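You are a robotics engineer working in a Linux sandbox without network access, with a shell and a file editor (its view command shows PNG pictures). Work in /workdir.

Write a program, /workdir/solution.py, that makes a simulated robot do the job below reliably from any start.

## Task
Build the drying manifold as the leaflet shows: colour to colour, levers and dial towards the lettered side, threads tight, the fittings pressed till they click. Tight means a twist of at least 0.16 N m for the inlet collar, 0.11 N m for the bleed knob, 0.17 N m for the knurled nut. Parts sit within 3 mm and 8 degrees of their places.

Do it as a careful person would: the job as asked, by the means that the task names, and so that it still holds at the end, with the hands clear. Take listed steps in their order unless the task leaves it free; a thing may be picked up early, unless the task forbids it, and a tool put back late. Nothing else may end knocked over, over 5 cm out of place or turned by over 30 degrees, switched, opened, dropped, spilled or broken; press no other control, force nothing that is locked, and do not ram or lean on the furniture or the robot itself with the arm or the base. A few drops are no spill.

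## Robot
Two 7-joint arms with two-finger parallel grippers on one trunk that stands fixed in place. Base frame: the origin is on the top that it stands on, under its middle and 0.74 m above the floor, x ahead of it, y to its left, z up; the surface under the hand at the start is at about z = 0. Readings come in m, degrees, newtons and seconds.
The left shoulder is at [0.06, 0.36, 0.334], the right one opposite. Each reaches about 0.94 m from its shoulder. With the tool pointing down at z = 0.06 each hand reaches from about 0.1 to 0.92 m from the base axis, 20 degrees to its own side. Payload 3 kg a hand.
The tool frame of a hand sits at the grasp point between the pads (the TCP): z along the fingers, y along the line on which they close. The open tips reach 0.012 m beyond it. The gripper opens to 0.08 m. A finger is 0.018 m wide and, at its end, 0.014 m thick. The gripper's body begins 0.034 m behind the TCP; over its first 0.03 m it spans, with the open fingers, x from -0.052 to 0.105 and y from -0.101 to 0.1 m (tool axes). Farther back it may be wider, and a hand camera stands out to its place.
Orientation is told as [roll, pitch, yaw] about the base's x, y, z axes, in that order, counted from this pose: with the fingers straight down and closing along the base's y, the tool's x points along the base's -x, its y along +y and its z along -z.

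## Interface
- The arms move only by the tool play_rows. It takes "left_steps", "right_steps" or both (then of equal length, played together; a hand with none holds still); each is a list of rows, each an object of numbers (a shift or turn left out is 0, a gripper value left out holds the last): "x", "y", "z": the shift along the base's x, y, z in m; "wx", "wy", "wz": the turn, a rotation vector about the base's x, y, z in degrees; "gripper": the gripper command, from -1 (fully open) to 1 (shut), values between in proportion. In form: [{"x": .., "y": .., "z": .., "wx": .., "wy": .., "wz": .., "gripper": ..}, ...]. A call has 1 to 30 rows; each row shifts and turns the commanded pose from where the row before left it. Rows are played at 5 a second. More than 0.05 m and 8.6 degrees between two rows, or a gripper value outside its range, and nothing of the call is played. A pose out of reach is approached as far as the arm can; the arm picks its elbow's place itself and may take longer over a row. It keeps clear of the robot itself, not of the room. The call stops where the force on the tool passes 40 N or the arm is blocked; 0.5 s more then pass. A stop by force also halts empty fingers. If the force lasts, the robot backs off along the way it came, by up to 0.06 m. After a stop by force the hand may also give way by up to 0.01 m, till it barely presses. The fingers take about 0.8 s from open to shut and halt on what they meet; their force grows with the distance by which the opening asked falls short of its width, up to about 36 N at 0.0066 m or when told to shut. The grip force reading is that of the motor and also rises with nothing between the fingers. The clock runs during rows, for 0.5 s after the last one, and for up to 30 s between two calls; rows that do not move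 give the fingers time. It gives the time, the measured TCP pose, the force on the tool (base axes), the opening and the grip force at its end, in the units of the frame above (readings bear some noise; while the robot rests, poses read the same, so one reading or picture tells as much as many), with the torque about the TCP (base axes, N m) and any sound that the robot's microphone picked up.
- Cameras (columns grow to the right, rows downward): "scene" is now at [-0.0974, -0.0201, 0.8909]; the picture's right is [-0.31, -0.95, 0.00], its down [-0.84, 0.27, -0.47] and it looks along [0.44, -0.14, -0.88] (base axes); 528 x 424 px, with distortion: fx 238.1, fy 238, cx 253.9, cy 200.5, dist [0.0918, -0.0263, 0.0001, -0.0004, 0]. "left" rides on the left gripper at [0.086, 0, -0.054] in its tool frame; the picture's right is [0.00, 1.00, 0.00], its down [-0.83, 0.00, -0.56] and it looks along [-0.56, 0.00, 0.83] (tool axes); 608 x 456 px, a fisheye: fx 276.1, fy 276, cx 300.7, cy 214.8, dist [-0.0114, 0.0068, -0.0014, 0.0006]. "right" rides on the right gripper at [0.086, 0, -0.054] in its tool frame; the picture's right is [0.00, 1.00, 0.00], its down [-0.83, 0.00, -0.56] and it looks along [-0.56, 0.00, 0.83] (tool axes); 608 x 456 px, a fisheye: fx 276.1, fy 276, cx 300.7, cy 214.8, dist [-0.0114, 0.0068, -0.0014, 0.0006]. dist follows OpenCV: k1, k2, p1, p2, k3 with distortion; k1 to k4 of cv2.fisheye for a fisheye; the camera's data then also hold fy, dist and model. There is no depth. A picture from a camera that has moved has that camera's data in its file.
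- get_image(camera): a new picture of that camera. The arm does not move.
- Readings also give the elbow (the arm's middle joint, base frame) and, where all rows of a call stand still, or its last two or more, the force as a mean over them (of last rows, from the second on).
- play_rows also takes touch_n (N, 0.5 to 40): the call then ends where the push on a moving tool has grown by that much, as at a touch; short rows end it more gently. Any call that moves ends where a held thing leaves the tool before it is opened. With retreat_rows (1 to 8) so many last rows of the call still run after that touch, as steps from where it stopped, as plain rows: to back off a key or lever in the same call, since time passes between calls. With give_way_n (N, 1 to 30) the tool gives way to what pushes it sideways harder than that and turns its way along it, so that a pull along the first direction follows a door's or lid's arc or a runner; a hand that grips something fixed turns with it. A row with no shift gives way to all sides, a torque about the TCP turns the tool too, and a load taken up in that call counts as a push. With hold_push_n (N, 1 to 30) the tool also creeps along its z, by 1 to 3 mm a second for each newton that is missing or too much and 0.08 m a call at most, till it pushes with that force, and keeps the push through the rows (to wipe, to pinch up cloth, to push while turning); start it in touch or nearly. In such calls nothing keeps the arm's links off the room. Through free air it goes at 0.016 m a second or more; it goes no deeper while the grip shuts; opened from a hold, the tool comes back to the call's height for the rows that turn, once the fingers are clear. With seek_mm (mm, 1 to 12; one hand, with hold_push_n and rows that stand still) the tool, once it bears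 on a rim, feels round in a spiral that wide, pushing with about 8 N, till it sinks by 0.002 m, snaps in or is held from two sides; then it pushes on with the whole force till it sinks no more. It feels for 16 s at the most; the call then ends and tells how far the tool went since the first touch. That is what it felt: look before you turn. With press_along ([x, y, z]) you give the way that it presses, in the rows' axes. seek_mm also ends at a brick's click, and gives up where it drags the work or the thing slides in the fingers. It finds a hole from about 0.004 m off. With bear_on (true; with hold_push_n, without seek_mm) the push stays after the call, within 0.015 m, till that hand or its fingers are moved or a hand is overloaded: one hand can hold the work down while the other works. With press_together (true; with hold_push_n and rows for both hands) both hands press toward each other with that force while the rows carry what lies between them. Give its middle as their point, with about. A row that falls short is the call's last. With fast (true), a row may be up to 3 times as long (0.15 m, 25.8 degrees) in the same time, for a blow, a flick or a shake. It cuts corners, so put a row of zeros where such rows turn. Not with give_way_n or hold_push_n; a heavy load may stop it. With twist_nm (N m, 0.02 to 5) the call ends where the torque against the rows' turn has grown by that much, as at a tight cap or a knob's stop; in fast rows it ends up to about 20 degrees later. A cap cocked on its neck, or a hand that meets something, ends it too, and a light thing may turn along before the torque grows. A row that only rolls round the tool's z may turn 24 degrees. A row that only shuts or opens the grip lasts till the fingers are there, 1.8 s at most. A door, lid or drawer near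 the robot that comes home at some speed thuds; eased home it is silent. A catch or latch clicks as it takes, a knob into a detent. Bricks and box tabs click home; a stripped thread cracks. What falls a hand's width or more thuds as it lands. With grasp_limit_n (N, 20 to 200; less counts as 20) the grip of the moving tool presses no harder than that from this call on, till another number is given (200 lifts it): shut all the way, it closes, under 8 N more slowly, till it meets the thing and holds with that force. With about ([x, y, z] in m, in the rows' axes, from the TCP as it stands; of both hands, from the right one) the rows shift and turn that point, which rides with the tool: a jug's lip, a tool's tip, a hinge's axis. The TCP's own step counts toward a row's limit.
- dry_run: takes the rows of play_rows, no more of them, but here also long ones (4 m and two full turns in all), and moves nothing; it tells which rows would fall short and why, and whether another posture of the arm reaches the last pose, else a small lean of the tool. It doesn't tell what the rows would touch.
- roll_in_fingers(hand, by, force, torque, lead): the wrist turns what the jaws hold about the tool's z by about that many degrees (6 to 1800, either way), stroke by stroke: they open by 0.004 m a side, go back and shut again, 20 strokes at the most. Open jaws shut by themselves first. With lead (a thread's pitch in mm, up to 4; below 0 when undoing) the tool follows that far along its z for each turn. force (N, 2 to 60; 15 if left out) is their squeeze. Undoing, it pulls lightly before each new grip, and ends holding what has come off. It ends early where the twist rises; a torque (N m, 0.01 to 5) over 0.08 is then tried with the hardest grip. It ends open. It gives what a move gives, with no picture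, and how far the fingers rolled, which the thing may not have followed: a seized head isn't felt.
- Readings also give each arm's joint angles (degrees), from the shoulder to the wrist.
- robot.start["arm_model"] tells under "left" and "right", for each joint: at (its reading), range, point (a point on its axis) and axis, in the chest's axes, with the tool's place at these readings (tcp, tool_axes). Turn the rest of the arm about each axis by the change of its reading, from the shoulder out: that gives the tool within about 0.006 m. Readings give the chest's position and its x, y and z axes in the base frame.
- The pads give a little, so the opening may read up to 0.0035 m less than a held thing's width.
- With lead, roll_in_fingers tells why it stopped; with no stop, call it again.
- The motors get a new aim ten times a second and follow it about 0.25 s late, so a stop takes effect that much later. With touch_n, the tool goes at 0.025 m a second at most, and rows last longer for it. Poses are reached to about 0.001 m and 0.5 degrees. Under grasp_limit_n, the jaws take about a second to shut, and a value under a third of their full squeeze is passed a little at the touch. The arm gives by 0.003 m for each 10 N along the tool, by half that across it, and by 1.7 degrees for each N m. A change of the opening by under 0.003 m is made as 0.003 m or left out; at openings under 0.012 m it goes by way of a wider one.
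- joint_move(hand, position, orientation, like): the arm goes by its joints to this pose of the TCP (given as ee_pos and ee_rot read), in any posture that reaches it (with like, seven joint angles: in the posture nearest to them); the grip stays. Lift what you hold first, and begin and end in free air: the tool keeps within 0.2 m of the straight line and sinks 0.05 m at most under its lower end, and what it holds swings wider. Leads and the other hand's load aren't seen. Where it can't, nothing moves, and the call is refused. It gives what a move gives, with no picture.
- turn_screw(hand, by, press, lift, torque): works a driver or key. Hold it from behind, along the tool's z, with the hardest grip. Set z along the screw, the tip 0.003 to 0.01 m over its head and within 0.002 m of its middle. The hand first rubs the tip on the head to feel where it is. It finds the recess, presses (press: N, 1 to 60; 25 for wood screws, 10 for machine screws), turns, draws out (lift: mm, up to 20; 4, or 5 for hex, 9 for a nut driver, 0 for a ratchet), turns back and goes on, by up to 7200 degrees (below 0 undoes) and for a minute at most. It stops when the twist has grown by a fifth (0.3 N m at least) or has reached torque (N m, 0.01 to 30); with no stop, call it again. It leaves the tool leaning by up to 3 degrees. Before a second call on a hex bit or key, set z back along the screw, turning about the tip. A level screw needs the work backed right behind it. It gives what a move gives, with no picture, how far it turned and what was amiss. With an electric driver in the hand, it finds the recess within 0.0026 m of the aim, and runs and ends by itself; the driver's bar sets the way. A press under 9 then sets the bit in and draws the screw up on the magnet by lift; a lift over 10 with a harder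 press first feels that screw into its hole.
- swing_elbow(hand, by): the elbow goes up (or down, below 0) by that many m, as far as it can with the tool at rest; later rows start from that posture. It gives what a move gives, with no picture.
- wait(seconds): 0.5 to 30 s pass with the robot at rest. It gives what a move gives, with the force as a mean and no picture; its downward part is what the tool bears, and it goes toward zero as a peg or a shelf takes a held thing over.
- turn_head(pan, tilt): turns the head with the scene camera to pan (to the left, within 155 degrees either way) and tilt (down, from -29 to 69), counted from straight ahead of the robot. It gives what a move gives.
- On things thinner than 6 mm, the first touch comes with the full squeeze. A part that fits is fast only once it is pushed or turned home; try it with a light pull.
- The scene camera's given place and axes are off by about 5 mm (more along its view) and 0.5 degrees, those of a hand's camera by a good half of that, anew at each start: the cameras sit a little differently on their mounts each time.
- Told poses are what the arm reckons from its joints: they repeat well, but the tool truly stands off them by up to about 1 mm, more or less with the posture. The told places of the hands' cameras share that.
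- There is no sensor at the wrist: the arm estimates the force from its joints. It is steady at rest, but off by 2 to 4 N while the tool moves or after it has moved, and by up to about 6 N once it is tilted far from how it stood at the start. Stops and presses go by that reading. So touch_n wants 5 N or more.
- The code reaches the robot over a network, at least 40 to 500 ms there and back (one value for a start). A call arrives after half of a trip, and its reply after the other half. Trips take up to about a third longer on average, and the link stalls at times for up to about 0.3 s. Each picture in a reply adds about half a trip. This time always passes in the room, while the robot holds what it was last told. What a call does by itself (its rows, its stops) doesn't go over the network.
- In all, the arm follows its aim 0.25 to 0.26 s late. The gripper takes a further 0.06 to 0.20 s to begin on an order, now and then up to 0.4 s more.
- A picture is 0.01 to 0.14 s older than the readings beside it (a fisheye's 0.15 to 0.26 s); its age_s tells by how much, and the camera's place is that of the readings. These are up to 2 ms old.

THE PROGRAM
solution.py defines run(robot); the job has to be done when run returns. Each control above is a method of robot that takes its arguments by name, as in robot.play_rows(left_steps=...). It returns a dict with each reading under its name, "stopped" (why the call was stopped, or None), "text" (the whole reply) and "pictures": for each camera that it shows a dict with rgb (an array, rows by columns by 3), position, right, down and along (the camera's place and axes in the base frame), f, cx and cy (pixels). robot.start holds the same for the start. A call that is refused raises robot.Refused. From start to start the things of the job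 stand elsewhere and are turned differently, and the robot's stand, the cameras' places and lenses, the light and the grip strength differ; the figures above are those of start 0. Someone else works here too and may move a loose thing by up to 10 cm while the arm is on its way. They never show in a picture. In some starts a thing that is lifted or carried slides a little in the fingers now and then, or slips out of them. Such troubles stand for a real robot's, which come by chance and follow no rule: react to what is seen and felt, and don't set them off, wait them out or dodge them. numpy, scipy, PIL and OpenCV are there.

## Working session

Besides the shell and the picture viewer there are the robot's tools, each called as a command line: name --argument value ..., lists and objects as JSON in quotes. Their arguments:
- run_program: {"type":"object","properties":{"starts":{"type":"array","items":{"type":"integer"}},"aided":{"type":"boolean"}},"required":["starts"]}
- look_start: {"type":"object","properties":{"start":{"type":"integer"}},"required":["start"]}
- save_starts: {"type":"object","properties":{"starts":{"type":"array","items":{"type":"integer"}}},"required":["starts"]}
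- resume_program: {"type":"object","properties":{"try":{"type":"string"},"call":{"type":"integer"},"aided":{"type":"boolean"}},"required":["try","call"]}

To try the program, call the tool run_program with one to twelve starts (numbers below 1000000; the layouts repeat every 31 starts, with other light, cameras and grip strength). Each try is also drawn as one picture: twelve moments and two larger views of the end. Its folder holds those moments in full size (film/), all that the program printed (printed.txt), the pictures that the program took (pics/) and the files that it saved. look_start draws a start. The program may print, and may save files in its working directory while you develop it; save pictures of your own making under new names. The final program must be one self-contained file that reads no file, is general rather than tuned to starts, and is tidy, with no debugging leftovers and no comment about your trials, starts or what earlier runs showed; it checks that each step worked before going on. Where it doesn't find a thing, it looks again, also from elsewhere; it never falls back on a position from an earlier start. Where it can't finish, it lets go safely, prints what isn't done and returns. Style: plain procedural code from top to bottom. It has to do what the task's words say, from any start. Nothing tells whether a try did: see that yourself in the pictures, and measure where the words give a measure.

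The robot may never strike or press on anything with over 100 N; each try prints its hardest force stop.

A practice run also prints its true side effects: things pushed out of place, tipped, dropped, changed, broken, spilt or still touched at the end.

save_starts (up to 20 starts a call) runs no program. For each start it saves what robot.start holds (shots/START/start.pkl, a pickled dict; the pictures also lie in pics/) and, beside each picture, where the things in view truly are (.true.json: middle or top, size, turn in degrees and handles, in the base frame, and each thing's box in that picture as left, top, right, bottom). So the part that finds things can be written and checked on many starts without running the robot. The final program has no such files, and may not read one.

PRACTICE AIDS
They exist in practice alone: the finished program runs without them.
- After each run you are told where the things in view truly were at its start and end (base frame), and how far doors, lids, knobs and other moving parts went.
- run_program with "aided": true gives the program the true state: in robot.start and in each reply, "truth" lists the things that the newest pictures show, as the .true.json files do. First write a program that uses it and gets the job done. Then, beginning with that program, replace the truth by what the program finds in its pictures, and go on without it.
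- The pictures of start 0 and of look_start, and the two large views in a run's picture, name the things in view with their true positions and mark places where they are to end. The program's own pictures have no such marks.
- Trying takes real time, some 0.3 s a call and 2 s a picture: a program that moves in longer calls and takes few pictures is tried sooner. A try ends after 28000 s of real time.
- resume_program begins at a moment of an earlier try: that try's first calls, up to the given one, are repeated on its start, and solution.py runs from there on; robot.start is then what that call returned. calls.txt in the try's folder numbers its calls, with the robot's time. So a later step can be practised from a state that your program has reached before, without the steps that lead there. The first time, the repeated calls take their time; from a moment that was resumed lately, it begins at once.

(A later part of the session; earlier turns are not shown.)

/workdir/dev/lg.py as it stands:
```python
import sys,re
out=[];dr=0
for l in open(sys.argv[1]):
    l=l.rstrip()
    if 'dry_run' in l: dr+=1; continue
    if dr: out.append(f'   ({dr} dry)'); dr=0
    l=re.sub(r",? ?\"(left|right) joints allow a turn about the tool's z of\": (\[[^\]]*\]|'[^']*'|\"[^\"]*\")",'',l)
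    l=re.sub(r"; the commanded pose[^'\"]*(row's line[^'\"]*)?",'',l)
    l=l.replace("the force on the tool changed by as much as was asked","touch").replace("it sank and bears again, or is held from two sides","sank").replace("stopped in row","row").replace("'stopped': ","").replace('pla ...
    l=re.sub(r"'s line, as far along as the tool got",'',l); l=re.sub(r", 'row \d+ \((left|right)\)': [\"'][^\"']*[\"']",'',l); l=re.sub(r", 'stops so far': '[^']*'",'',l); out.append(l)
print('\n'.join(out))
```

run_program --starts '[9,13,1,2,4,0,3,6,19,20,29,17]' --aided true

```text
start 9: the program ran to its end; ended at 667 s after 384 calls; force stops 2, the hardest at 40 N; side effects: none; picture: runs/015_start9/film.png
truly, at the start (base frame, m): manifold block middle [0.405, -0.18, 0.04], turned -90.0 degrees; pleated filter middle [0.478, 0.025, 0.03], turned -90.0 degrees; hanging eye middle [0.27, -0.16, 0.037], turned 58.0 degrees; inlet collar middle [0.473, 0.105, 0.034], turned -90.0 degrees; knurled nut middle [0.223, -0.257, 0.019], turned -29.0 degrees; knurled nut middle [0.141, -0.196, 0.01], turned -178.0 degrees; bleed knob middle [0.484, -0.457, 0.022], turned -163.0 degrees; pressure gauge middle [0.393, -0.422, 0.045], turned -90.0 degrees; blanking stopper middle [0.214, 0.067, 0.019], turned 35.0 degrees; blanking stopper middle [0.393, 0.058, 0.026], turned -90.0 degrees; red valve middle [0.277, -0.08, 0.017], turned -24.0 degrees; blue valve middle [0.389, 0.11, 0.036], turned -90.0 degrees; yellow valve middle [0.229, 0.154, 0.008], turned 92.0 degrees; green valve middle [0.506, -0.123, 0.017], turned 86.0 degrees; red hose tail middle [0.445, -0.437, 0.017], turned -174.0 degrees; blue hose tail middle [0.441, -0.369, 0.017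], turned -149.0 degrees
truly, at the end (base frame, m): manifold block middle [0.408, -0.176, 0.04], turned -91.0 degrees; pleated filter middle [0.478, 0.025, 0.03], turned -90.0 degrees; hanging eye middle [0.437, -0.169, 0.077], turned 89.0 degrees; inlet collar middle [0.473, 0.105, 0.034], turned -90.0 degrees; knurled nut middle [0.223, -0.257, 0.019], turned -29.0 degrees; knurled nut middle [0.438, -0.126, 0.064], turned 93.0 degrees; bleed knob middle [0.433, -0.302, 0.05], turned -173.0 degrees; pressure gauge middle [0.393, -0.422, 0.045], turned -90.0 degrees; blanking stopper middle [0.215, 0.068, 0.019], turned 35.0 degrees; blanking stopper middle [0.393, 0.058, 0.026], turned -90.0 degrees; red valve middle [0.278, -0.08, 0.017], turned -23.0 degrees; blue valve middle [0.389, 0.11, 0.036], turned -90.0 degrees; yellow valve middle [0.229, 0.154, 0.008], turned 92.0 degrees; green valve middle [0.507, -0.122, 0.017], turned 87.0 degrees; red hose tail middle [0.445, -0.437, 0.018], turned -174.0 degrees; blue hose tail middle [0.441, -0.369, 0.018], turned -149.0 degrees
nut: the fingers met something
nut: it did not get tight
nut: stopped on the way
nut: the fingers did not close on it
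nut: out of reach
nut: the fingers did not close on it

start 13: the program ran to its end; ended at 4154 s after 9235 calls; force stops 2, the hardest at 40 N; side effects: none; picture: runs/015_start13/film.png
truly, at the start (base frame, m): manifold block middle [0.405, -0.28, 0.04], turned -90.0 degrees; pleated filter middle [0.57, -0.005, 0.021], turned 4.0 degrees; hanging eye middle [0.258, -0.28, 0.037], turned -90.0 degrees; inlet collar middle [0.473, 0.005, 0.034], turned -90.0 degrees; knurled nut middle [0.202, -0.497, 0.019], turned -175.0 degrees; knurled nut middle [0.251, -0.405, 0.019], turned -75.0 degrees; bleed knob middle [0.338, -0.574, 0.026], turned -90.0 degrees; pressure gauge middle [0.393, -0.522, 0.045], turned -90.0 degrees; blanking stopper middle [0.296, -0.039, 0.019], turned -55.0 degrees; blanking stopper middle [0.494, -0.058, 0.019], turned 176.0 degrees; red valve middle [0.268, -0.09, 0.017], turned 69.0 degrees; blue valve middle [0.389, 0.01, 0.036], turned -90.0 degrees; yellow valve middle [0.221, 0.006, 0.017], turned 105.0 degrees; green valve middle [0.542, 0.028, 0.008], turned -1.0 degrees; red hose tail middle [0.428, -0.493, 0.017], turned -169.0 degrees; blue hose tail middle [0.439, -0.572, 0.017], turned -89.0 degrees
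truly, at the end (base frame, m): manifold block middle [0.405, -0.279, 0.04], turned -90.0 degrees; hanging eye middle [0.434, -0.272, 0.077], turned -90.0 degrees; inlet collar middle [0.434, -0.167, 0.074], turned -100.0 degrees; knurled nut middle [0.202, -0.498, 0.019], turned -175.0 degrees; knurled nut middle [0.434, -0.229, 0.064], turned -28.0 degrees; bleed knob middle [0.338, -0.575, 0.026], turned -90.0 degrees; pressure gauge middle [0.393, -0.523, 0.045], turned -90.0 degrees; blanking stopper middle [0.298, -0.04, 0.019], turned -55.0 degrees; blanking stopper middle [0.495, -0.06, 0.019], turned 176.0 degrees; red valve middle [0.271, -0.091, 0.017], turned 70.0 degrees; blue valve middle [0.391, 0.008, 0.036], turned -90.0 degrees; yellow valve middle [0.223, 0.006, 0.017], turned 106.0 degrees; green valve middle [0.544, 0.028, 0.008], turned 0.0 degrees; red hose tail middle [0.428, -0.495, 0.018], turned -169.0 degrees; blue hose tail middle [0.44, -0.573, 0.018], turned -89.0 degrees; yellow hose tail middle [0.502, -0.373, 0.018], turned 106.0 degrees
nut: it is no longer there
nut: it did not get tight
nut: stopped on the way
nut: no hand can get at it
nut: stopped on the way
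nut: stopped on the way

start 1: the program ran to its end; ended at 207 s after 1199 calls; force stops 0; side effects: none; picture: runs/015_start1/film.png
truly, at the start (base frame, m): manifold block middle [0.405, 0.02, 0.04], turned -90.0 degrees; pleated filter middle [0.478, 0.225, 0.03], turned -90.0 degrees; hanging eye middle [0.26, -0.054, 0.037], turned 177.0 degrees; inlet collar middle [0.55, 0.305, 0.03], turned -94.0 degrees; knurled nut middle [0.192, -0.196, 0.019], turned -31.0 degrees; knurled nut middle [0.139, -0.099, 0.01], turned 159.0 degrees; bleed knob middle [0.496, -0.226, 0.022], turned 118.0 degrees; pressure gauge middle [0.42, -0.274, 0.042], turned -170.0 degrees; blanking stopper middle [0.295, 0.212, 0.019], turned -126.0 degrees; blanking stopper middle [0.436, 0.206, 0.019], turned -82.0 degrees; red valve middle [0.308, 0.013, 0.017], turned 24.0 degrees; blue valve middle [0.389, 0.31, 0.036], turned -90.0 degrees; yellow valve middle [0.268, 0.12, 0.017], turned 109.0 degrees; green valve middle [0.501, 0.043, 0.017], turned -109.0 degrees; red hose tail middle [0.44, -0.181, 0.017], turned 167.0 degrees; blue hose tail middle [0.338, -0.308, 0.009], turned 178.0 degrees
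truly, at the end (base frame, m): manifold block middle [0.405, 0.02, 0.04], turned -90.0 degrees; pleated filter middle [0.478, 0.225, 0.03], turned -90.0 degrees; hanging eye middle [0.26, -0.054, 0.037], turned 177.0 degrees; inlet collar middle [0.55, 0.305, 0.03], turned -94.0 degrees; knurled nut middle [0.192, -0.196, 0.019], turned -31.0 degrees; knurled nut middle [0.139, -0.099, 0.01], turned 159.0 degrees; bleed knob middle [0.496, -0.226, 0.022], turned 118.0 degrees; pressure gauge middle [0.42, -0.274, 0.042], turned -170.0 degrees; blanking stopper middle [0.295, 0.212, 0.019], turned -126.0 degrees; blanking stopper middle [0.436, 0.206, 0.019], turned -82.0 degrees; red valve middle [0.308, 0.013, 0.017], turned 24.0 degrees; blue valve middle [0.389, 0.31, 0.036], turned -90.0 degrees; yellow valve middle [0.268, 0.12, 0.017], turned 109.0 degrees; green valve middle [0.501, 0.043, 0.017], turned -109.0 degrees; red hose tail middle [0.44, -0.181, 0.017], turned 167.0 degrees; blue hose tail middle [0.338, -0.308, 0.009], turned 178.0 degrees

start 2: the program ran to its end; ended at 207 s after 1235 calls; force stops 0; side effects: none; picture: runs/015_start2/film.png
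truly, at the start (base frame, m): manifold block middle [0.405, -0.18, 0.04], turned -90.0 degrees; pleated filter middle [0.477, 0.013, 0.03], turned -128.0 degrees; hanging eye middle [0.258, -0.18, 0.037], turned -90.0 degrees; inlet collar middle [0.473, 0.105, 0.034], turned -90.0 degrees; knurled nut middle [0.213, -0.139, 0.019], turned 103.0 degrees; knurled nut middle [0.115, -0.171, 0.01], turned -141.0 degrees; bleed knob middle [0.497, -0.431, 0.022], turned 111.0 degrees; pressure gauge middle [0.44, -0.42, 0.018], turned 41.0 degrees; blanking stopper middle [0.299, -0.079, 0.019], turned -59.0 degrees; blanking stopper middle [0.56, 0.05, 0.014], turned -9.0 degrees; red valve middle [0.313, -0.196, 0.017], turned 52.0 degrees; blue valve middle [0.597, 0.121, 0.008], turned -144.0 degrees; yellow valve middle [0.226, 0.081, 0.017], turned -156.0 degrees; green valve middle [0.389, 0.006, 0.036], turned -90.0 degrees; red hose tail middle [0.426, -0.491, 0.017], turned -171.0 degrees; blue hose tail middle [0.504, -0.327, 0.017], turned 130.0 degrees
truly, at the end (base frame, m): manifold block middle [0.405, -0.18, 0.04], turned -90.0 degrees; pleated filter middle [0.477, 0.013, 0.03], turned -128.0 degrees; hanging eye middle [0.258, -0.18, 0.037], turned -90.0 degrees; inlet collar middle [0.473, 0.105, 0.034], turned -90.0 degrees; knurled nut middle [0.213, -0.139, 0.019], turned 103.0 degrees; knurled nut middle [0.115, -0.171, 0.01], turned -141.0 degrees; bleed knob middle [0.497, -0.431, 0.022], turned 111.0 degrees; pressure gauge middle [0.44, -0.42, 0.018], turned 41.0 degrees; blanking stopper middle [0.299, -0.079, 0.019], turned -59.0 degrees; blanking stopper middle [0.56, 0.05, 0.014], turned -9.0 degrees; red valve middle [0.313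, -0.196, 0.017], turned 52.0 degrees; blue valve middle [0.597, 0.121, 0.008], turned -144.0 degrees; yellow valve middle [0.226, 0.081, 0.017], turned -156.0 degrees; green valve middle [0.389, 0.006, 0.036], turned -90.0 degrees; red hose tail middle [0.426, -0.491, 0.017], turned -171.0 degrees; blue hose tail middle [0.504, -0.327, 0.017], turned 130.0 degrees

start 4: the program ran to its end; ended at 231 s after 1213 calls; force stops 0; side effects: none; picture: runs/015_start4/film.png
truly, at the start (base frame, m): manifold block middle [0.405, -0.18, 0.04], turned -90.0 degrees; pleated filter middle [0.441, 0.01, 0.03], turned -104.0 degrees; hanging eye middle [0.258, -0.18, 0.037], turned -90.0 degrees; inlet collar middle [0.569, 0.105, 0.025], turned -115.0 degrees; knurled nut middle [0.174, -0.113, 0.013], turned -102.0 degrees; knurled nut middle [0.189, -0.241, 0.019], turned 150.0 degrees; bleed knob middle [0.338, -0.474, 0.026], turned -90.0 degrees; pressure gauge middle [0.393, -0.422, 0.045], turned -90.0 degrees; blanking stopper middle [0.24, 0.088, 0.019], turned -123.0 degrees; blanking stopper middle [0.425, 0.097, 0.019], turned -88.0 degrees; red valve middle [0.312, -0.1, 0.017], turned 20.0 degrees; blue valve middle [0.495, -0.056, 0.017], turned 151.0 degrees; yellow valve middle [0.282, -0.019, 0.017], turned 14.0 degrees; green valve middle [0.497, 0.018, 0.017], turned 69.0 degrees; red hose tail middle [0.502, -0.246, 0.018], turned 115.0 degrees; blue hose tail middle [0.463, -0.466, 0.018], turned -27.0 degrees
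truly, at the end (base frame, m): manifold block middle [0.405, -0.18, 0.04], turned -90.0 degrees; pleated filter middle [0.441, 0.01, 0.03], turned -104.0 degrees; hanging eye middle [0.258, -0.18, 0.037], turned -90.0 degrees; inlet collar middle [0.569, 0.105, 0.025], turned -115.0 degrees; knurled nut middle [0.174, -0.113, 0.013], turned -102.0 degrees; knurled nut middle [0.189, -0.241, 0.019], turned 150.0 degrees; bleed knob middle [0.338, -0.474, 0.026], turned -90.0 degrees; pressure gauge middle [0.393, -0.422, 0.045], turned -90.0 degrees; blanking stopper middle [0.24, 0.088, 0.019], turned -123.0 degrees; blanking stopper middle [0.425, 0.097, 0.019], turned -88.0 degrees; red valve middle [0.312, -0.1, 0.017], turned 20.0 degrees; blue valve middle [0.495, -0.056, 0.017], turned 151.0 degrees; yellow valve middle [0.282, -0.019, 0.017], turned 14.0 degrees; green valve middle [0.497, 0.018, 0.017], turned 69.0 degrees; red hose tail middle [0.502, -0.246, 0.018], turned 115.0 degrees; blue hose tail middle [0.463, -0.466, 0.018], turned -27.0 degrees

start 0: the program ran to its end; ended at 154 s after 63 calls; force stops 0; side effects: none; picture: runs/015_start0/film.png
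truly, at the start (base frame, m): manifold block middle [0.405, -0.18, 0.04], turned -90.0 degrees; pleated filter middle [0.548, 0.116, 0.021], turned -157.0 degrees; hanging eye middle [0.263, -0.113, 0.037], turned -69.0 degrees; inlet collar middle [0.473, 0.105, 0.034], turned -90.0 degrees; knurled nut middle [0.173, -0.135, 0.013], turned -90.0 degrees; knurled nut middle [0.221, -0.283, 0.019], turned 31.0 degrees; bleed knob middle [0.338, -0.474, 0.026], turned -90.0 degrees; pressure gauge middle [0.435, -0.488, 0.018], turned 25.0 degrees; blanking stopper middle [0.29, 0.033, 0.019], turned -121.0 degrees; blanking stopper middle [0.446, 0.006, 0.019], turned 9.0 degrees; red valve middle [0.254, 0.128, 0.017], turned 49.0 degrees; blue valve middle [0.389, 0.11, 0.036], turned -90.0 degrees; yellow valve middle [0.285, -0.021, 0.017], turned -15.0 degrees; green valve middle [0.544, 0.075, 0.012], turned 155.0 degrees; red hose tail middle [0.467, -0.366, 0.017], turned 93.0 degrees; blue hose tail middle [0.499, -0.214, 0.017], turned 173.0 degrees
truly, at the end (base frame, m): manifold block middle [0.405, -0.18, 0.04], turned -90.0 degrees; pleated filter middle [0.548, 0.116, 0.021], turned -157.0 degrees; hanging eye middle [0.263, -0.113, 0.037], turned -69.0 degrees; inlet collar middle [0.473, 0.105, 0.034], turned -90.0 degrees; knurled nut middle [0.173, -0.135, 0.013], turned -90.0 degrees; knurled nut middle [0.221, -0.283, 0.019], turned 31.0 degrees; bleed knob middle [0.338, -0.474, 0.026], turned -90.0 degrees; pressure gauge middle [0.435, -0.488, 0.018], turned 25.0 degrees; blanking stopper middle [0.29, 0.033, 0.019], turned -121.0 degrees; blanking stopper middle [0.446, 0.006, 0.019], turned 9.0 degrees; red valve middle [0.254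, 0.128, 0.017], turned 49.0 degrees; blue valve middle [0.389, 0.11, 0.036], turned -90.0 degrees; yellow valve middle [0.285, -0.021, 0.017], turned -15.0 degrees; green valve middle [0.548, 0.082, 0.008], turned -35.0 degrees; red hose tail middle [0.467, -0.366, 0.017], turned 93.0 degrees; blue hose tail middle [0.499, -0.214, 0.017], turned 173.0 degrees

start 3: the program ran to its end; ended at 140 s after 64 calls; force stops 0; side effects: none; picture: runs/015_start3/film.png
truly, at the start (base frame, m): manifold block middle [0.405, -0.18, 0.04], turned -90.0 degrees; pleated filter middle [0.45, 0.03, 0.03], turned 149.0 degrees; hanging eye middle [0.267, -0.129, 0.037], turned 55.0 degrees; inlet collar middle [0.473, 0.105, 0.034], turned -90.0 degrees; knurled nut middle [0.235, -0.221, 0.019], turned -174.0 degrees; knurled nut middle [0.195, -0.136, 0.019], turned -118.0 degrees; bleed knob middle [0.338, -0.474, 0.026], turned -90.0 degrees; pressure gauge middle [0.493, -0.407, 0.018], turned 36.0 degrees; blanking stopper middle [0.237, 0.122, 0.019], turned 151.0 degrees; blanking stopper middle [0.557, 0.062, 0.01], turned 72.0 degrees; red valve middle [0.295, 0.015, 0.017], turned -39.0 degrees; blue valve middle [0.389, 0.11, 0.036], turned -90.0 degrees; yellow valve middle [0.313, -0.233, 0.017], turned -89.0 degrees; green valve middle [0.389, 0.006, 0.036], turned -90.0 degrees; red hose tail middle [0.393, -0.474, 0.035], turned -90.0 degrees; blue hose tail middle [0.468, -0.352, 0.018], turned 160.0 degrees
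truly, at the end (base frame, m): manifold block middle [0.405, -0.18, 0.04], turned -90.0 degrees; pleated filter middle [0.45, 0.03, 0.03], turned 149.0 degrees; hanging eye middle [0.267, -0.129, 0.037], turned 55.0 degrees; inlet collar middle [0.473, 0.105, 0.034], turned -90.0 degrees; knurled nut middle [0.235, -0.221, 0.019], turned -174.0 degrees; knurled nut middle [0.195, -0.136, 0.019], turned -118.0 degrees; bleed knob middle [0.338, -0.474, 0.026], turned -90.0 degrees; pressure gauge middle [0.493, -0.407, 0.018], turned 36.0 degrees; blanking stopper middle [0.237, 0.122, 0.019], turned 151.0 degrees; blanking stopper middle [0.578, 0.103, 0.01], turned -120.0 degrees; red valve middle [0.295, 0.015, 0.017], turned -39.0 degrees; blue valve middle [0.389, 0.11, 0.036], turned -90.0 degrees; yellow valve middle [0.313, -0.233, 0.017], turned -89.0 degrees; green valve middle [0.389, 0.006, 0.036], turned -90.0 degrees; red hose tail middle [0.393, -0.474, 0.035], turned -90.0 degrees; blue hose tail middle [0.468, -0.352, 0.018], turned 160.0 degrees

start 6: the program ran to its end; ended at 162 s after 75 calls; force stops 2, the hardest at 40 N; side effects: none; picture: runs/015_start6/film.png
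truly, at the start (base frame, m): manifold block middle [0.405, -0.28, 0.04], turned -90.0 degrees; pleated filter middle [0.587, 0.009, 0.021], turned 100.0 degrees; hanging eye middle [0.266, -0.346, 0.037], turned 173.0 degrees; inlet collar middle [0.473, 0.005, 0.034], turned -90.0 degrees; knurled nut middle [0.241, -0.503, 0.019], turned -15.0 degrees; knurled nut middle [0.144, -0.435, 0.01], turned 110.0 degrees; bleed knob middle [0.338, -0.574, 0.026], turned -90.0 degrees; pressure gauge middle [0.498, -0.489, 0.018], turned 95.0 degrees; blanking stopper middle [0.235, 0.003, 0.019], turned 114.0 degrees; blanking stopper middle [0.545, -0.044, 0.01], turned 50.0 degrees; red valve middle [0.261, -0.052, 0.017], turned 43.0 degrees; blue valve middle [0.465, -0.092, 0.017], turned -72.0 degrees; yellow valve middle [0.271, -0.253, 0.017], turned -71.0 degrees; green valve middle [0.389, -0.094, 0.036], turned -90.0 degrees; red hose tail middle [0.393, -0.574, 0.035], turned -90.0 degrees; blue hose tail middle [0.338, -0.47, 0.035], turned -90.0 degrees
truly, at the end (base frame, m): manifold block middle [0.405, -0.28, 0.04], turned -90.0 degrees; pleated filter middle [0.587, 0.009, 0.021], turned 100.0 degrees; hanging eye middle [0.266, -0.346, 0.037], turned 173.0 degrees; inlet collar middle [0.473, 0.005, 0.034], turned -90.0 degrees; knurled nut middle [0.241, -0.503, 0.019], turned -16.0 degrees; knurled nut middle [0.144, -0.435, 0.01], turned 110.0 degrees; bleed knob middle [0.338, -0.574, 0.026], turned -90.0 degrees; pressure gauge middle [0.498, -0.489, 0.018], turned 95.0 degrees; blanking stopper middle [0.233, 0.004, 0.019], turned 148.0 degrees; blanking stopper middle [0.545, -0.044, 0.01], turned 50.0 degrees; red valve middle [0.261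, -0.052, 0.017], turned 43.0 degrees; blue valve middle [0.465, -0.092, 0.017], turned -72.0 degrees; yellow valve middle [0.271, -0.253, 0.017], turned -71.0 degrees; green valve middle [0.389, -0.094, 0.036], turned -90.0 degrees; red hose tail middle [0.393, -0.574, 0.035], turned -90.0 degrees; blue hose tail middle [0.338, -0.47, 0.035], turned -90.0 degrees

start 19: the program ran to its end; ended at 282 s after 120 calls; force stops 4, the hardest at 40 N; side effects: none; picture: runs/015_start19/film.png
truly, at the start (base frame, m): manifold block middle [0.405, 0.02, 0.04], turned -90.0 degrees; pleated filter middle [0.486, 0.32, 0.03], turned -173.0 degrees; hanging eye middle [0.292, -0.267, 0.037], turned 86.0 degrees; inlet collar middle [0.594, 0.286, 0.025], turned -57.0 degrees; knurled nut middle [0.122, -0.074, 0.01], turned 91.0 degrees; knurled nut middle [0.255, 0.041, 0.019], turned 29.0 degrees; bleed knob middle [0.489, -0.251, 0.022], turned -177.0 degrees; pressure gauge middle [0.474, -0.18, 0.018], turned 127.0 degrees; blanking stopper middle [0.271, 0.148, 0.019], turned 107.0 degrees; blanking stopper middle [0.499, 0.242, 0.019], turned -179.0 degrees; red valve middle [0.295, 0.099, 0.017], turned 86.0 degrees; blue valve middle [0.459, 0.265, 0.017], turned 171.0 degrees; yellow valve middle [0.236, 0.278, 0.017], turned -114.0 degrees; green valve middle [0.429, 0.199, 0.018], turned 158.0 degrees; red hose tail middle [0.425, -0.25, 0.017], turned 170.0 degrees; blue hose tail middle [0.338, -0.17, 0.035], turned -90.0 degrees
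truly, at the end (base frame, m): manifold block middle [0.405, 0.02, 0.04], turned -90.0 degrees; pleated filter middle [0.486, 0.32, 0.03], turned -173.0 degrees; hanging eye middle [0.292, -0.267, 0.037], turned 86.0 degrees; inlet collar middle [0.594, 0.286, 0.025], turned -57.0 degrees; knurled nut middle [0.122, -0.074, 0.01], turned 91.0 degrees; knurled nut middle [0.255, 0.041, 0.019], turned 29.0 degrees; bleed knob middle [0.489, -0.251, 0.022], turned -177.0 degrees; pressure gauge middle [0.474, -0.18, 0.018], turned 127.0 degrees; blanking stopper middle [0.271, 0.148, 0.019], turned 107.0 degrees; blanking stopper middle [0.499, 0.242, 0.019], turned -179.0 degrees; red valve middle [0.295, 0.099, 0.017], turned 86.0 degrees; blue valve middle [0.459, 0.265, 0.017], turned 171.0 degrees; yellow valve middle [0.236, 0.279, 0.017], turned -114.0 degrees; green valve middle [0.429, 0.2, 0.018], turned 158.0 degrees; red hose tail middle [0.442, -0.236, 0.017], turned -10.0 degrees; blue hose tail middle [0.338, -0.17, 0.035], turned -90.0 degrees

start 20: the program ran to its end; ended at 140 s after 63 calls; force stops 2, the hardest at 40 N; side effects: none; picture: runs/015_start20/film.png
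truly, at the start (base frame, m): manifold block middle [0.405, -0.18, 0.04], turned -90.0 degrees; pleated filter middle [0.478, 0.025, 0.03], turned -90.0 degrees; hanging eye middle [0.258, -0.18, 0.037], turned -90.0 degrees; inlet collar middle [0.635, 0.08, 0.025], turned 90.0 degrees; knurled nut middle [0.153, -0.129, 0.01], turned 39.0 degrees; knurled nut middle [0.2, -0.402, 0.019], turned 50.0 degrees; bleed knob middle [0.44, -0.375, 0.022], turned 111.0 degrees; pressure gauge middle [0.458, -0.461, 0.018], turned 17.0 degrees; blanking stopper middle [0.254, -0.009, 0.019], turned 109.0 degrees; blanking stopper middle [0.433, 0.033, 0.019], turned 79.0 degrees; red valve middle [0.29, 0.113, 0.017], turned -20.0 degrees; blue valve middle [0.441, 0.12, 0.017], turned -22.0 degrees; yellow valve middle [0.303, -0.143, 0.017], turned -101.0 degrees; green valve middle [0.389, 0.006, 0.036], turned -90.0 degrees; red hose tail middle [0.503, -0.367, 0.018], turned 156.0 degrees; blue hose tail middle [0.426, -0.457, 0.018], turned 74.0 degrees
truly, at the end (base frame, m): manifold block middle [0.405, -0.18, 0.04], turned -90.0 degrees; pleated filter middle [0.478, 0.025, 0.03], turned -90.0 degrees; hanging eye middle [0.258, -0.18, 0.037], turned -90.0 degrees; inlet collar middle [0.635, 0.08, 0.025], turned 90.0 degrees; knurled nut middle [0.153, -0.129, 0.01], turned 39.0 degrees; knurled nut middle [0.2, -0.402, 0.019], turned 50.0 degrees; bleed knob middle [0.44, -0.375, 0.022], turned 111.0 degrees; pressure gauge middle [0.458, -0.461, 0.018], turned 17.0 degrees; blanking stopper middle [0.253, -0.01, 0.019], turned -166.0 degrees; blanking stopper middle [0.431, 0.033, 0.019], turned 163.0 degrees; red valve middle [0.29, 0.113, 0.017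], turned -20.0 degrees; blue valve middle [0.441, 0.12, 0.017], turned -22.0 degrees; yellow valve middle [0.303, -0.143, 0.017], turned -101.0 degrees; green valve middle [0.389, 0.006, 0.036], turned -90.0 degrees; red hose tail middle [0.5, -0.369, 0.018], turned -152.0 degrees; blue hose tail middle [0.428, -0.464, 0.017], turned -3.0 degrees

start 29: the program ran to its end; ended at 79 s after 34 calls; force stops 0; side effects: none; picture: runs/015_start29/film.png
truly, at the start (base frame, m): manifold block middle [0.39, -0.176, 0.04], turned -93.0 degrees; pleated filter middle [0.446, 0.018, 0.03], turned -91.0 degrees; hanging eye middle [0.258, -0.18, 0.037], turned -90.0 degrees; inlet collar middle [0.473, 0.105, 0.034], turned -90.0 degrees; knurled nut middle [0.253, -0.033, 0.019], turned 131.0 degrees; knurled nut middle [0.193, -0.2, 0.019], turned -163.0 degrees; bleed knob middle [0.338, -0.474, 0.026], turned -90.0 degrees; pressure gauge middle [0.448, -0.475, 0.018], turned 56.0 degrees; blanking stopper middle [0.297, 0.067, 0.019], turned -88.0 degrees; blanking stopper middle [0.495, -0.084, 0.019], turned 152.0 degrees; red valve middle [0.273, -0.076, 0.017], turned 60.0 degrees; blue valve middle [0.551, 0.064, 0.008], turned -24.0 degrees; yellow valve middle [0.247, 0.085, 0.017], turned -19.0 degrees; green valve middle [0.389, 0.006, 0.036], turned -90.0 degrees; red hose tail middle [0.439, -0.375, 0.017], turned -180.0 degrees; blue hose tail middle [0.464, -0.43, 0.017], turned 62.0 degrees
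truly, at the end (base frame, m): manifold block middle [0.39, -0.176, 0.04], turned -93.0 degrees; pleated filter middle [0.446, 0.018, 0.03], turned -91.0 degrees; hanging eye middle [0.258, -0.18, 0.037], turned -90.0 degrees; inlet collar middle [0.473, 0.105, 0.034], turned -90.0 degrees; knurled nut middle [0.253, -0.033, 0.019], turned 131.0 degrees; knurled nut middle [0.193, -0.2, 0.019], turned -163.0 degrees; bleed knob middle [0.338, -0.474, 0.026], turned -90.0 degrees; pressure gauge middle [0.448, -0.475, 0.018], turned 56.0 degrees; blanking stopper middle [0.297, 0.067, 0.019], turned -88.0 degrees; blanking stopper middle [0.495, -0.084, 0.019], turned 152.0 degrees; red valve middle [0.273, -0.076, 0.017], turned 60.0 degrees; blue valve middle [0.554, 0.067, 0.008], turned -29.0 degrees; yellow valve middle [0.247, 0.085, 0.017], turned -19.0 degrees; green valve middle [0.389, 0.006, 0.036], turned -90.0 degrees; red hose tail middle [0.439, -0.375, 0.017], turned -180.0 degrees; blue hose tail middle [0.464, -0.43, 0.017], turned 62.0 degrees

start 17: the program ran to its end; ended at 259 s after 107 calls; force stops 5, the hardest at 40 N; side effects: none; picture: runs/015_start17/film.png
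truly, at the start (base frame, m): manifold block middle [0.373, -0.173, 0.04], turned 92.0 degrees; pleated filter middle [0.493, -0.005, 0.03], turned -8.0 degrees; hanging eye middle [0.251, -0.46, 0.037], turned -135.0 degrees; inlet collar middle [0.473, 0.105, 0.034], turned -90.0 degrees; knurled nut middle [0.246, -0.13, 0.019], turned -104.0 degrees; knurled nut middle [0.136, -0.118, 0.01], turned -126.0 degrees; bleed knob middle [0.467, -0.373, 0.022], turned -36.0 degrees; pressure gauge middle [0.481, -0.468, 0.018], turned 142.0 degrees; blanking stopper middle [0.26, 0.094, 0.019], turned 136.0 degrees; blanking stopper middle [0.546, 0.11, 0.01], turned -14.0 degrees; red valve middle [0.256, -0.229, 0.017], turned -169.0 degrees; blue valve middle [0.544, 0.068, 0.01], turned 175.0 degrees; yellow valve middle [0.266, -0.079, 0.017], turned -7.0 degrees; green valve middle [0.389, 0.006, 0.036], turned -90.0 degrees; red hose tail middle [0.422, -0.461, 0.017], turned -169.0 degrees; blue hose tail middle [0.465, -0.268, 0.017], turned 121.0 degrees
truly, at the end (base frame, m): manifold block middle [0.373, -0.173, 0.04], turned 92.0 degrees; pleated filter middle [0.493, -0.005, 0.03], turned -8.0 degrees; hanging eye middle [0.251, -0.46, 0.037], turned -135.0 degrees; inlet collar middle [0.473, 0.105, 0.034], turned -90.0 degrees; knurled nut middle [0.246, -0.13, 0.019], turned -104.0 degrees; knurled nut middle [0.136, -0.118, 0.01], turned -126.0 degrees; bleed knob middle [0.467, -0.373, 0.022], turned -36.0 degrees; pressure gauge middle [0.481, -0.468, 0.018], turned 142.0 degrees; blanking stopper middle [0.26, 0.094, 0.019], turned 136.0 degrees; blanking stopper middle [0.561, 0.108, 0.01], turned -105.0 degrees; red valve middle [0.256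, -0.229, 0.017], turned -169.0 degrees; blue valve middle [0.561, 0.074, 0.008], turned -12.0 degrees; yellow valve middle [0.266, -0.079, 0.017], turned -7.0 degrees; green valve middle [0.389, 0.006, 0.036], turned -90.0 degrees; red hose tail middle [0.422, -0.461, 0.017], turned -169.0 degrees; blue hose tail middle [0.465, -0.268, 0.017], turned 121.0 degrees
```

```bash
cd /workdir; sed -n '2p;6p;12p;20p;30p;50p' /tmp/top.txt | cut -c1-200; for k in 9 13; do python dev/lg.py runs/015_start$k/log.txt | grep -vE "regard|  block|picked|handed|confirm" | cut -c1-200 | head -42; done
```

```text
 ;%CPU COMMAND;0.0 process_a+;0.0 kthreadd;0.0 pool_work+;0.0 kworker/R+;0.0 kworker/R+;0.0 kworker/R+;0.0 kworker/R+;
 ;%CPU COMMAND;0.0 process_a+;0.0 kthreadd;0.0 pool_work+;0.0 kworker/R+;0.0 kworker/R+;0.0 kworker/R+;0.0 kworker/R+;
 ;%CPU COMMAND;9.8 python3.13;9.8 python3.13;4.9 process_a+;4.9 kdamond.0;4.9 python3.13;4.9 python3.13;0.0 kthreadd;
 ;%CPU COMMAND;29.6 python3.13;9.9 python3.13;9.9 python3.13;4.9 process_a+;4.9 rcu_preem+;4.9 python3.13;4.9 kdamond.0;
 ;%CPU COMMAND;34.7 python3.13;5.0 process_a+;5.0 python3.13;5.0 python3.13;0.0 kthreadd;0.0 pool_work+;0.0 kworker/R+;
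 ;%CPU COMMAND;4.9 process_a+;0.0 kthreadd;0.0 pool_work+;0.0 kworker/R+;0.0 kworker/R+;0.0 kworker/R+;0.0 kworker/R+;
layout 9
parked [-13.8 -26.8 -33.6 141.8 -16.4  62.   -6.8] [-31.4 -23.3 -17.4 142.2  -7.7  60.3 -13.5]
== mount 2 eye call 4 t 10 real 4
 pick eye left top w16 o30 cost 0.0 lean 0
   #25 pr l  {"row 2 (left): touch"} p[ 433.6 -171.   100.9] f[-1.7, -0.7, 0.8] w15.6
   #26 pr l {'hold_push_n': 7} {} p[ 433.7 -171.8  100.8] f[-3.2, 0.9, 7.7] w15.6
  entered rise -0.2
  release rise -0.2
== mount 3 nut call 28 t 57 real 42
   (6 dry)
   (20 dry)
== relocate 3 nut call 60 t 68 real 63
   (6 dry)
   (34 dry)
 pick nut left top w25 o39 cost 1.3 lean 15
!! nut: the fingers met something
== mount 3 nut call 117 t 117 real 98
   (4 dry)
   (20 dry)
== relocate 3 nut call 148 t 132 real 117
   (5 dry)
   (32 dry)
 pick nut left top w25 o39 cost 1.3 lean 15
   (5 dry)
   #210 pr l  {"row 3 (left): touch"} p[234.9   0.   33.5] f[-0.7, 1.3, 2.5] w24.1
  release rise -43.9
   (11 dry)
   (3 dry)
 pick nut left top w25 o39 cost 0.0 lean 0
   #249 pr l  {"row 1 (left): touch"} p[ 433.3 -128.9   82.7] f[-1.9, 0.2, 3.1] w24.1
   #250 pr l {'hold_push_n': 7} {} p[ 433.3 -129.    82.7] f[-4.7, 4.8, 6.6] w24.1
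  entered rise 8.0
   #252 pr l {'twist_nm': 0.3} {} p[ 433.4 -130.    81.2] f[-3.3, -1.9, 0.5] w24.1
   #253 pr l {'twist_nm': 0.3} {} p[ 433.4 -130.    80.8] f[-2.4, -4.3, 0.2] w23.8
   #254 pr l {'twist_nm': 0.3} {} p[ 433.3 -129.9   80.3] f[-1.6, -0.5, 0.5] w24.5
   #255 pr l {'twist_nm': 0.3} {} p[ 433.2 -130.2   79.9] f[-2.5, -3.4, 0.1] w24.5
   #256 pr l {'twist_nm': 0.3} {} p[ 433.5 -129.9   79.5] f[-1.6, -0.7, 0.1] w24.5
   #257 pr l {'twist_nm': 0.3} {} p[ 433.5 -129.8   78.8] f[-0.9, 0.0, 0.2] w24.1
   #258 pr l {'twist_nm': 0.3} {} p[ 433.5 -129.9   78.7] f[-1.1, -1.1, -0.4] w24.1
   #259 pr l {'twist_nm': 0.3} {} p[ 433.5 -129.9   78.1] f[-0.7, -0.2, -0.7] w24.5
   #260 pr l {'twist_nm': 0.3} {} p[ 433.5 -129.7   77.4] f[-0.9, -0.9, 0.7] w23.8
   #261 pr l {'twist_nm': 0.3} {} p[ 433.7 -129.8   78.2] f[-2.6, 0.2, 3.8] w23.8
layout 13
parked [ -8.2 -28.7 -38.5 141.6 -19.5  63.1  -4.1] [-31.1 -23.4 -17.6 142.3  -7.9  60.2 -13.4]
== mount 0 filter call 4 t 11 real 4
   (1 dry)
 pick filter right top w36 o50 cost 0.0 lean 0
   #27 pr r  {"row 1 (right): touch"} p[ 433.6 -168.3   93.7] f[1.6, -1.3, 1.9] w35.0
   #28 pr r {'hold_push_n': 7} {} p[ 432.7 -168.7   86.1] f[1.6, 0.2, 0.4] w35.0
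   #29 pr r {'hold_push_n': 8, 'seek_mm': 4} {'row 10 (right): sank', 'the right tool went since the first touch': [-0.0023, -0.0004, 0.0003]} p[ 430.3 -168.7   72.1] f[3.3, -1.2, 0.8] w35.0
  entered rise -0.2
  release rise -0.2
== mount 1 collar call 31 t 71 real 52
 pick collar left top w34 o48 cost 0.0 lean 0
   #55 pr l  {"row 1 (left): touch"} p[ 432.5 -168.1  102. ] f[-0.1, 1.7, 1.1] w33.1
   #56 pr l {'hold_push_n': 7} {} p[ 432.5 -168.1  101.9] f[-1.8, 4.0, 6.9] w33.1
  entered rise 5.6
   #58 pr l {'twist_nm': 0.3} {} p[ 433.  -169.1  100.3] f[1.5, -3.2, 3.4] w33.6
   #59 pr l {'twist_nm': 0.3} {} p[ 432.9 -168.9  100.1] f[2.3, -1.5, 3.8] w33.6
   #60 pr l {'twist_nm': 0.3} {} p[ 432.6 -168.8  100. ] f[-1.2, 1.2, 7.4] w33.1
   #61 pr l {'twist_nm': 0.3} {'row 18 (left): the force on the tool passed its limit at 40 N (the readings are from after the stop)'} p[ 433.2 -167.   100.1] f[-0.2, 2.2, 1.6] w33.6
   #63 roll_in_fingers l {'hand': 'left', 'by': 60, 'force': 20, 'torque': 0.3, 'lead': 2} {'stops so far': '1, the hardest at 40 N', 'fingers rolled': 60.0, 'strokes': 1} p[ 434.2 -168.7   99.6] f[0.
   #65 pr l {'twist_nm': 0.3} {} p[ 433.1 -169.    98.9] f[0.8, -1.8, 0.3] w32.9
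   #66 pr l {'twist_nm': 0.3} {} p[ 433.2 -169.1   98.2] f[0.1, -1.5, -0.2] w32.6
   #67 pr l {'twist_nm': 0.3} {} p[ 433.9 -169.6   97.4] f[1.5, -2.1, -0.8] w32.6
   #68 pr l {'twist_nm': 0.3} {} p[ 433.9 -169.6   96.6] f[-0.1, -2.9, -0.1] w33.1
   #69 pr l {'twist_nm': 0.3} {} p[ 433.2 -169.1   95.7] f[0.3, -1.3, -0.1] w32.9
   #70 pr l {'twist_nm': 0.3} {} p[ 433.7 -169.3   94.9] f[0.3, -2.4, -0.9] w33.4
   #71 pr l {'twist_nm': 0.3} {'row 20 (left): the torque grew by the amount asked'} p[ 434.4 -168.3   94.5] f[2.5, 0.2, -1.3] w32.9
   #73 roll_in_fingers l {'hand': 'left', 'by': 60, 'force': 20, 'torque': 0.3, 'lead': 2} {'the twist at the wrist rose to the torque asked for', 'fingers rolled': 1.0, 'strokes': 2} p[ 433.6 -167.8 
  release rise -1.7
== mount 2 eye call 75 t 237 real 230
   (1 dry)
 pick eye left top w16 o30 cost 0.0 lean 0
   #98 pr l  {"row 3 (left): touch"} p[ 433.  -272.2  101.3] f[0.2, 0.8, 0.5] w15.6
   #99 pr l {'hold_push_n': 7} {} p[ 433.5 -272.7  101.2] f[-0.3, 3.3, 7.0] w15.6
  entered rise 0.0
  release rise 0.0
== mount 3 nut call 101 t 289 real 260
   (9 dry)
   (22 dry)
== relocate 3 nut call 138 t 304 real 279
   (9 dry)
   (44 dry)
```

```bash
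cd /workdir && for k in 0 3 6 19 20 29 17; do python dev/lg.py runs/015_start$k/log.txt | grep -vE "parked|dry\)" | cut -c1-215 | head -16; done
```

```text
layout 0
 confirm pic2 n2 0.62 at [542.8  75.1   9.5] tilt 90 err [-1.2  0.1 -2.5] true tilt 90
green valve taking None
drag left [536.2  68.7  31.5] yaw 105.00000000006001 lean 15.000000000412697 step [33.8  9.1  0. ]
   #15 pr l  {"row 2 (left): touch"} p[537.1  68.5  32.4] f[-0.5, 0.3, 0.6] w0.0
   #16 pr l {'hold_push_n': 5, 'press_along': [0, 0, -1]} {} p[571.   77.3  34.1] f[-1.6, -1.5, 5.4] w0.0
 confirm pic7 n2 0.71 at [548.2  80.4   8.5] tilt 90 err [ 0.2  0.4 -0.5] true tilt 90
green valve taking None
drag left [540.8  74.1  31.6] yaw 105.00000000006001 lean 15.000000000412697 step [33.8  9.1  0. ]
   #38 pr l  {"row 1 (left): touch"} p[541.3  73.6  33.8] f[-1.1, -0.2, -0.1] w0.0
   #39 pr l {'hold_push_n': 5, 'press_along': [0, 0, -1]} {} p[575.7  83.1  33.9] f[-3.2, 0.7, 3.7] w0.0
 confirm pic12 n2 0.64 at [549.6  83.6   8.5] tilt 90 err [-0.4 -0.4 -0.5] true tilt 90
green valve taking None
drag left [553.5  82.4  31.6] yaw 119.99999999984999 lean 15.000000000412697 step [-30.3 -17.5   0. ]
   #60 pr l  {"row 1 (left): touch"} p[554.1  82.6  34. ] f[-1.3, 0.1, 1.1] w0.0
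   #61 pr l {'hold_push_n': 5, 'press_along': [0, 0, -1]} {} p[524.5  65.1  30.8] f[1.5, -0.5, 3.0] w0.0
layout 3
 confirm pic2 n2 0.84 at [557.6  62.    9.9] tilt 90 err [ 0.6 -0.  -0.1] true tilt 90
stopper taking None
drag left [546.3  60.4  31.5] yaw 119.99999999999999 lean 15.000000000412697 step [17.5 30.3  0. ]
   #14 pr l  {"row 1 (left): touch"} p[546.2  60.5  33.7] f[-1.0, -0.1, 1.6] w0.0
   #15 pr l {'hold_push_n': 5, 'press_along': [0, 0, -1]} {} p[564.5  91.4  32.1] f[-1.5, -0.5, 3.7] w0.0
 confirm pic7 n2 0.84 at [563.8  71.6   9.9] tilt 90 err [ 0.8 -0.4 -0.1] true tilt 90
stopper taking None
drag left [554.8  67.5  31.5] yaw -2.7002338694682525e-10 lean 15.000000000412697 step [ 0. 35.  0.]
   #36 pr l  {"row 1 (left): touch"} p[554.8  67.7  33.7] f[0.1, 0.5, 2.8] w0.0
   #37 pr l {'hold_push_n': 5, 'press_along': [0, 0, -1]} {} p[555.5 102.5  32.5] f[0.1, -1.5, 5.2] w0.0
 confirm pic12 n2 0.84 at [569.1  84.8   9.9] tilt 90 err [ 0.1 -0.2 -0.1] true tilt 90
stopper taking 7.138641789215178
drag left [559.9  81.9  31.9] yaw 149.99999999997002 lean 0.00011459665254114654 step [17.5 30.3  0. ]
   #61 pr l  {"row 2 (left): touch"} p[560.2  81.3  32. ] f[-0.2, -0.1, 3.0] w0.0
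   #62 pr l {'hold_push_n': 5, 'press_along': [0, 0, -1]} {} p[577.9 112.7  32.3] f[-1.4, -0.3, 4.8] w0.0
layout 6
 confirm pic2 n2 0.80 at [544.2 -42.7   9.9] tilt 90 err [-0.8  1.3 -0.1] true tilt 90
stopper taking None
!! no hand can get at it
 confirm pic4 n2 0.76 at [544.4 -42.8   9.9] tilt 90 err [-0.6  1.2 -0.1] true tilt 90
stopper taking None
!! no hand can get at it
 confirm pic6 n2 0.78 at [544.4 -43.    9.9] tilt 90 err [-0.6  1.  -0.1] true tilt 90
stopper taking None
!! no hand can get at it
 confirm pic8 n2 0.74 at [ 429.1 -475.2   17.4] tilt 90
yellow tail taking None
drag right [ 428.4 -465.2   37.9] yaw -165.00000000030005 lean 0.00011459665254114654 step [  9.1 -33.8   0. ]
   #32 pr r  {"row 2 (right): touch"} p[ 429.  -465.7   37.7] f[-1.3, -1.1, 0.3] w0.0
   #33 pr r {'hold_push_n': 5, 'press_along': [0, 0, -1]} {'row 5 (right): the force on the tool passed its limit at 40 N (the readings are from after the stop)'} p[ 432.4 -478.6   37.5] f[-0.6, -2.2, 0.9] w0.2
 confirm pic13 n2 0.77 at [ 434.1 -478.3   17.4] tilt 90
layout 19
 confirm pic2 n2 0.59 at [ 423.4 -250.5   17.4] tilt 90 err [-1.6 -0.5  0.4] true tilt 90
red tail taking None
drag right [ 418.  -250.6   37.9] yaw -60.00000000015003 lean 0.00011459665254114654 step [30.3 17.5  0. ]
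   #14 pr r  {"row 2 (right): touch"} p[ 418.1 -250.3   37.6] f[0.2, -0.2, 1.2] w0.0
   #15 pr r {'hold_push_n': 5, 'press_along': [0, 0, -1]} {'row 6 (right): the force on the tool passed its limit at 40 N (the readings are from after the stop)'} p[ 431.9 -242.3   37.9] f[-0.3, 0.7, 1.1] w0.0
 confirm pic7 n2 0.63 at [ 427.8 -247.4   17.4] tilt 90 err [-1.2 -0.4  0.4] true tilt 90
red tail taking None
drag right [ 422.4 -247.5   37.9] yaw -60.00000000015003 lean 0.00011459665254114654 step [30.3 17.5  0. ]
   #37 pr r  {"row 2 (right): touch"} p[ 423.5 -247.    37.6] f[1.8, 0.2, 1.9] w0.0
   #38 pr r {'hold_push_n': 5, 'press_along': [0, 0, -1]} {} p[ 453.9 -229.    33.1] f[0.5, -0.2, 0.6] w0.0
 confirm pic12 n2 0.62 at [ 432.4 -245.8   17.4] tilt 90 err [-0.6 -1.8  0.4] true tilt 90
red tail taking None
drag right [ 426.7 -245.8   37.9] yaw -60.00000000015003 lean 0.00011459665254114654 step [30.3 17.5  0. ]
   #59 pr r  {"row 2 (right): touch"} p[ 427.8 -245.7   37.8] f[-0.4, -0.6, 1.9] w0.0
   #60 pr r {'hold_push_n': 5, 'press_along': [0, 0, -1]} {'row 8 (right): the force on the tool passed its limit at 40 N (the readings are from after the stop)'} p[ 451.2 -232.3   38.4] f[-1.3, -1.3, 1.7] w3.4
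layout 20
 confirm pic2 n2 0.67 at [ 424.2 -457.7   16.7] tilt 87 err [-1.8 -0.7 -1.3] true tilt 90
blue tail taking None
drag right [ 419.7 -453.9   36.9] yaw -9.001540299484485e-11 lean 15.000000000412697 step [ -0. -35.   0.]
   #15 pr r  {"row 1 (right): touch"} p[ 419.2 -453.9   38.1] f[-1.9, -0.7, 0.5] w0.0
   #16 pr r {'hold_push_n': 5, 'press_along': [0, 0, -1]} {} p[ 419.6 -488.9   34. ] f[-2.1, 0.5, -0.7] w0.0
 confirm pic7 n2 0.69 at [ 427.5 -460.1   17.4] tilt 90 err [-0.5  0.9  0.4] true tilt 90
blue tail taking None
drag right [ 429.1 -456.9   37.9] yaw 164.99999999976 lean 0.00011459665254114654 step [ -9.1 -33.8   0. ]
   #38 pr r  {"row 2 (right): touch"} p[ 430.2 -456.7   37.9] f[-1.9, 1.2, 0.6] w0.0
   #39 pr r {'hold_push_n': 5, 'press_along': [0, 0, -1]} {'row 3 (right): the force on the tool passed its limit at 40 N (the readings are from after the stop)'} p[ 428.9 -461.3   38. ] f[-2.4, 0.9, -0.8] w0.0
 confirm pic12 n2 0.73 at [ 427.4 -462.3   17.4] tilt 90 err [-0.6  0.7  0.4] true tilt 90
blue tail taking None
drag right [ 429.1 -459.    37.9] yaw 164.99999999976 lean 0.00011459665254114654 step [ -9.1 -33.8   0. ]
   #60 pr r  {"row 2 (right): touch"} p[ 429.5 -459.5   38. ] f[-2.1, -1.2, 0.3] w0.0
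   #61 pr r {'hold_push_n': 5, 'press_along': [0, 0, -1]} {'row 3 (right): the force on the tool passed its limit at 40 N (the readings are from after the stop)'} p[ 428.3 -463.1   38. ] f[-1.4, 0.0, 0.3] w0.0
layout 29
 confirm pic2 n2 0.78 at [550.2  63.3   8.5] tilt 90 err [-0.8 -0.7  0.5] true tilt 90
blue valve taking None
drag left [538.4  57.   31.6] yaw 105.00000000003001 lean 15.000000000412697 step [24.7 24.7  0. ]
   #14 pr l  {"row 1 (left): touch"} p[538.7  56.7  33.9] f[0.3, -2.0, -0.2] w0.0
   #15 pr l {'hold_push_n': 5, 'press_along': [0, 0, -1]} {} p[563.6  82.   31.9] f[-0.1, 1.3, 4.0] w0.0
 confirm pic7 n2 0.79 at [553.1  66.2   8.5] tilt 90 err [-0.9 -0.8  0.5] true tilt 90
blue valve taking 3.417343329527023
layout 17
 confirm pic2 n2 0.72 at [543.1  67.7   8.5] tilt 90 err [-0.9 -0.3 -1.5] true tilt 90
blue valve taking None
drag left [531.1  60.8  31.6] yaw 120.00000000003001 lean 15.000000000412697 step [30.3 17.5  0. ]
   #14 pr l  {"row 1 (left): touch"} p[530.5  60.7  33.9] f[0.5, -0.5, -1.3] w0.0
   #15 pr l {'hold_push_n': 5, 'press_along': [0, 0, -1]} {'row 7 (left): the force on the tool passed its limit at 40 N (the readings are from after the stop)'} p[552.   73.7  34.1] f[0.8, 1.1, -1.0] w0.4
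 confirm pic7 n2 0.79 at [552.2  69.3   8.5] tilt 90 err [0.2 0.3 0.5] true tilt 90
blue valve taking None
!! no hand can get at it
 confirm pic9 n2 0.80 at [551.9  69.7   8.5] tilt 90 err [-0.1  0.7  0.5] true tilt 90
blue valve taking None
drag left [540.5  60.7  31.6] yaw 135.0 lean 15.000000000412697 step [24.7 24.7  0. ]
   #43 pr l  {"row 1 (left): touch"} p[540.6  60.6  33.4] f[-0.4, 1.6, 1.4] w0.0
   #44 pr l {'hold_push_n': 5, 'press_along': [0, 0, -1]} {'row 8 (left): the force on the tool passed its limit at 40 N (the readings are from after the stop)'} p[558.4  78.8  34. ] f[-0.6, 0.2, 1.2] w0.0
 confirm pic11 n2 0.72 at [545.5 110.3   9.9] tilt 90 err [-0.5  0.3 -0.1] true tilt 90
stopper taking 10.0527704613312
```

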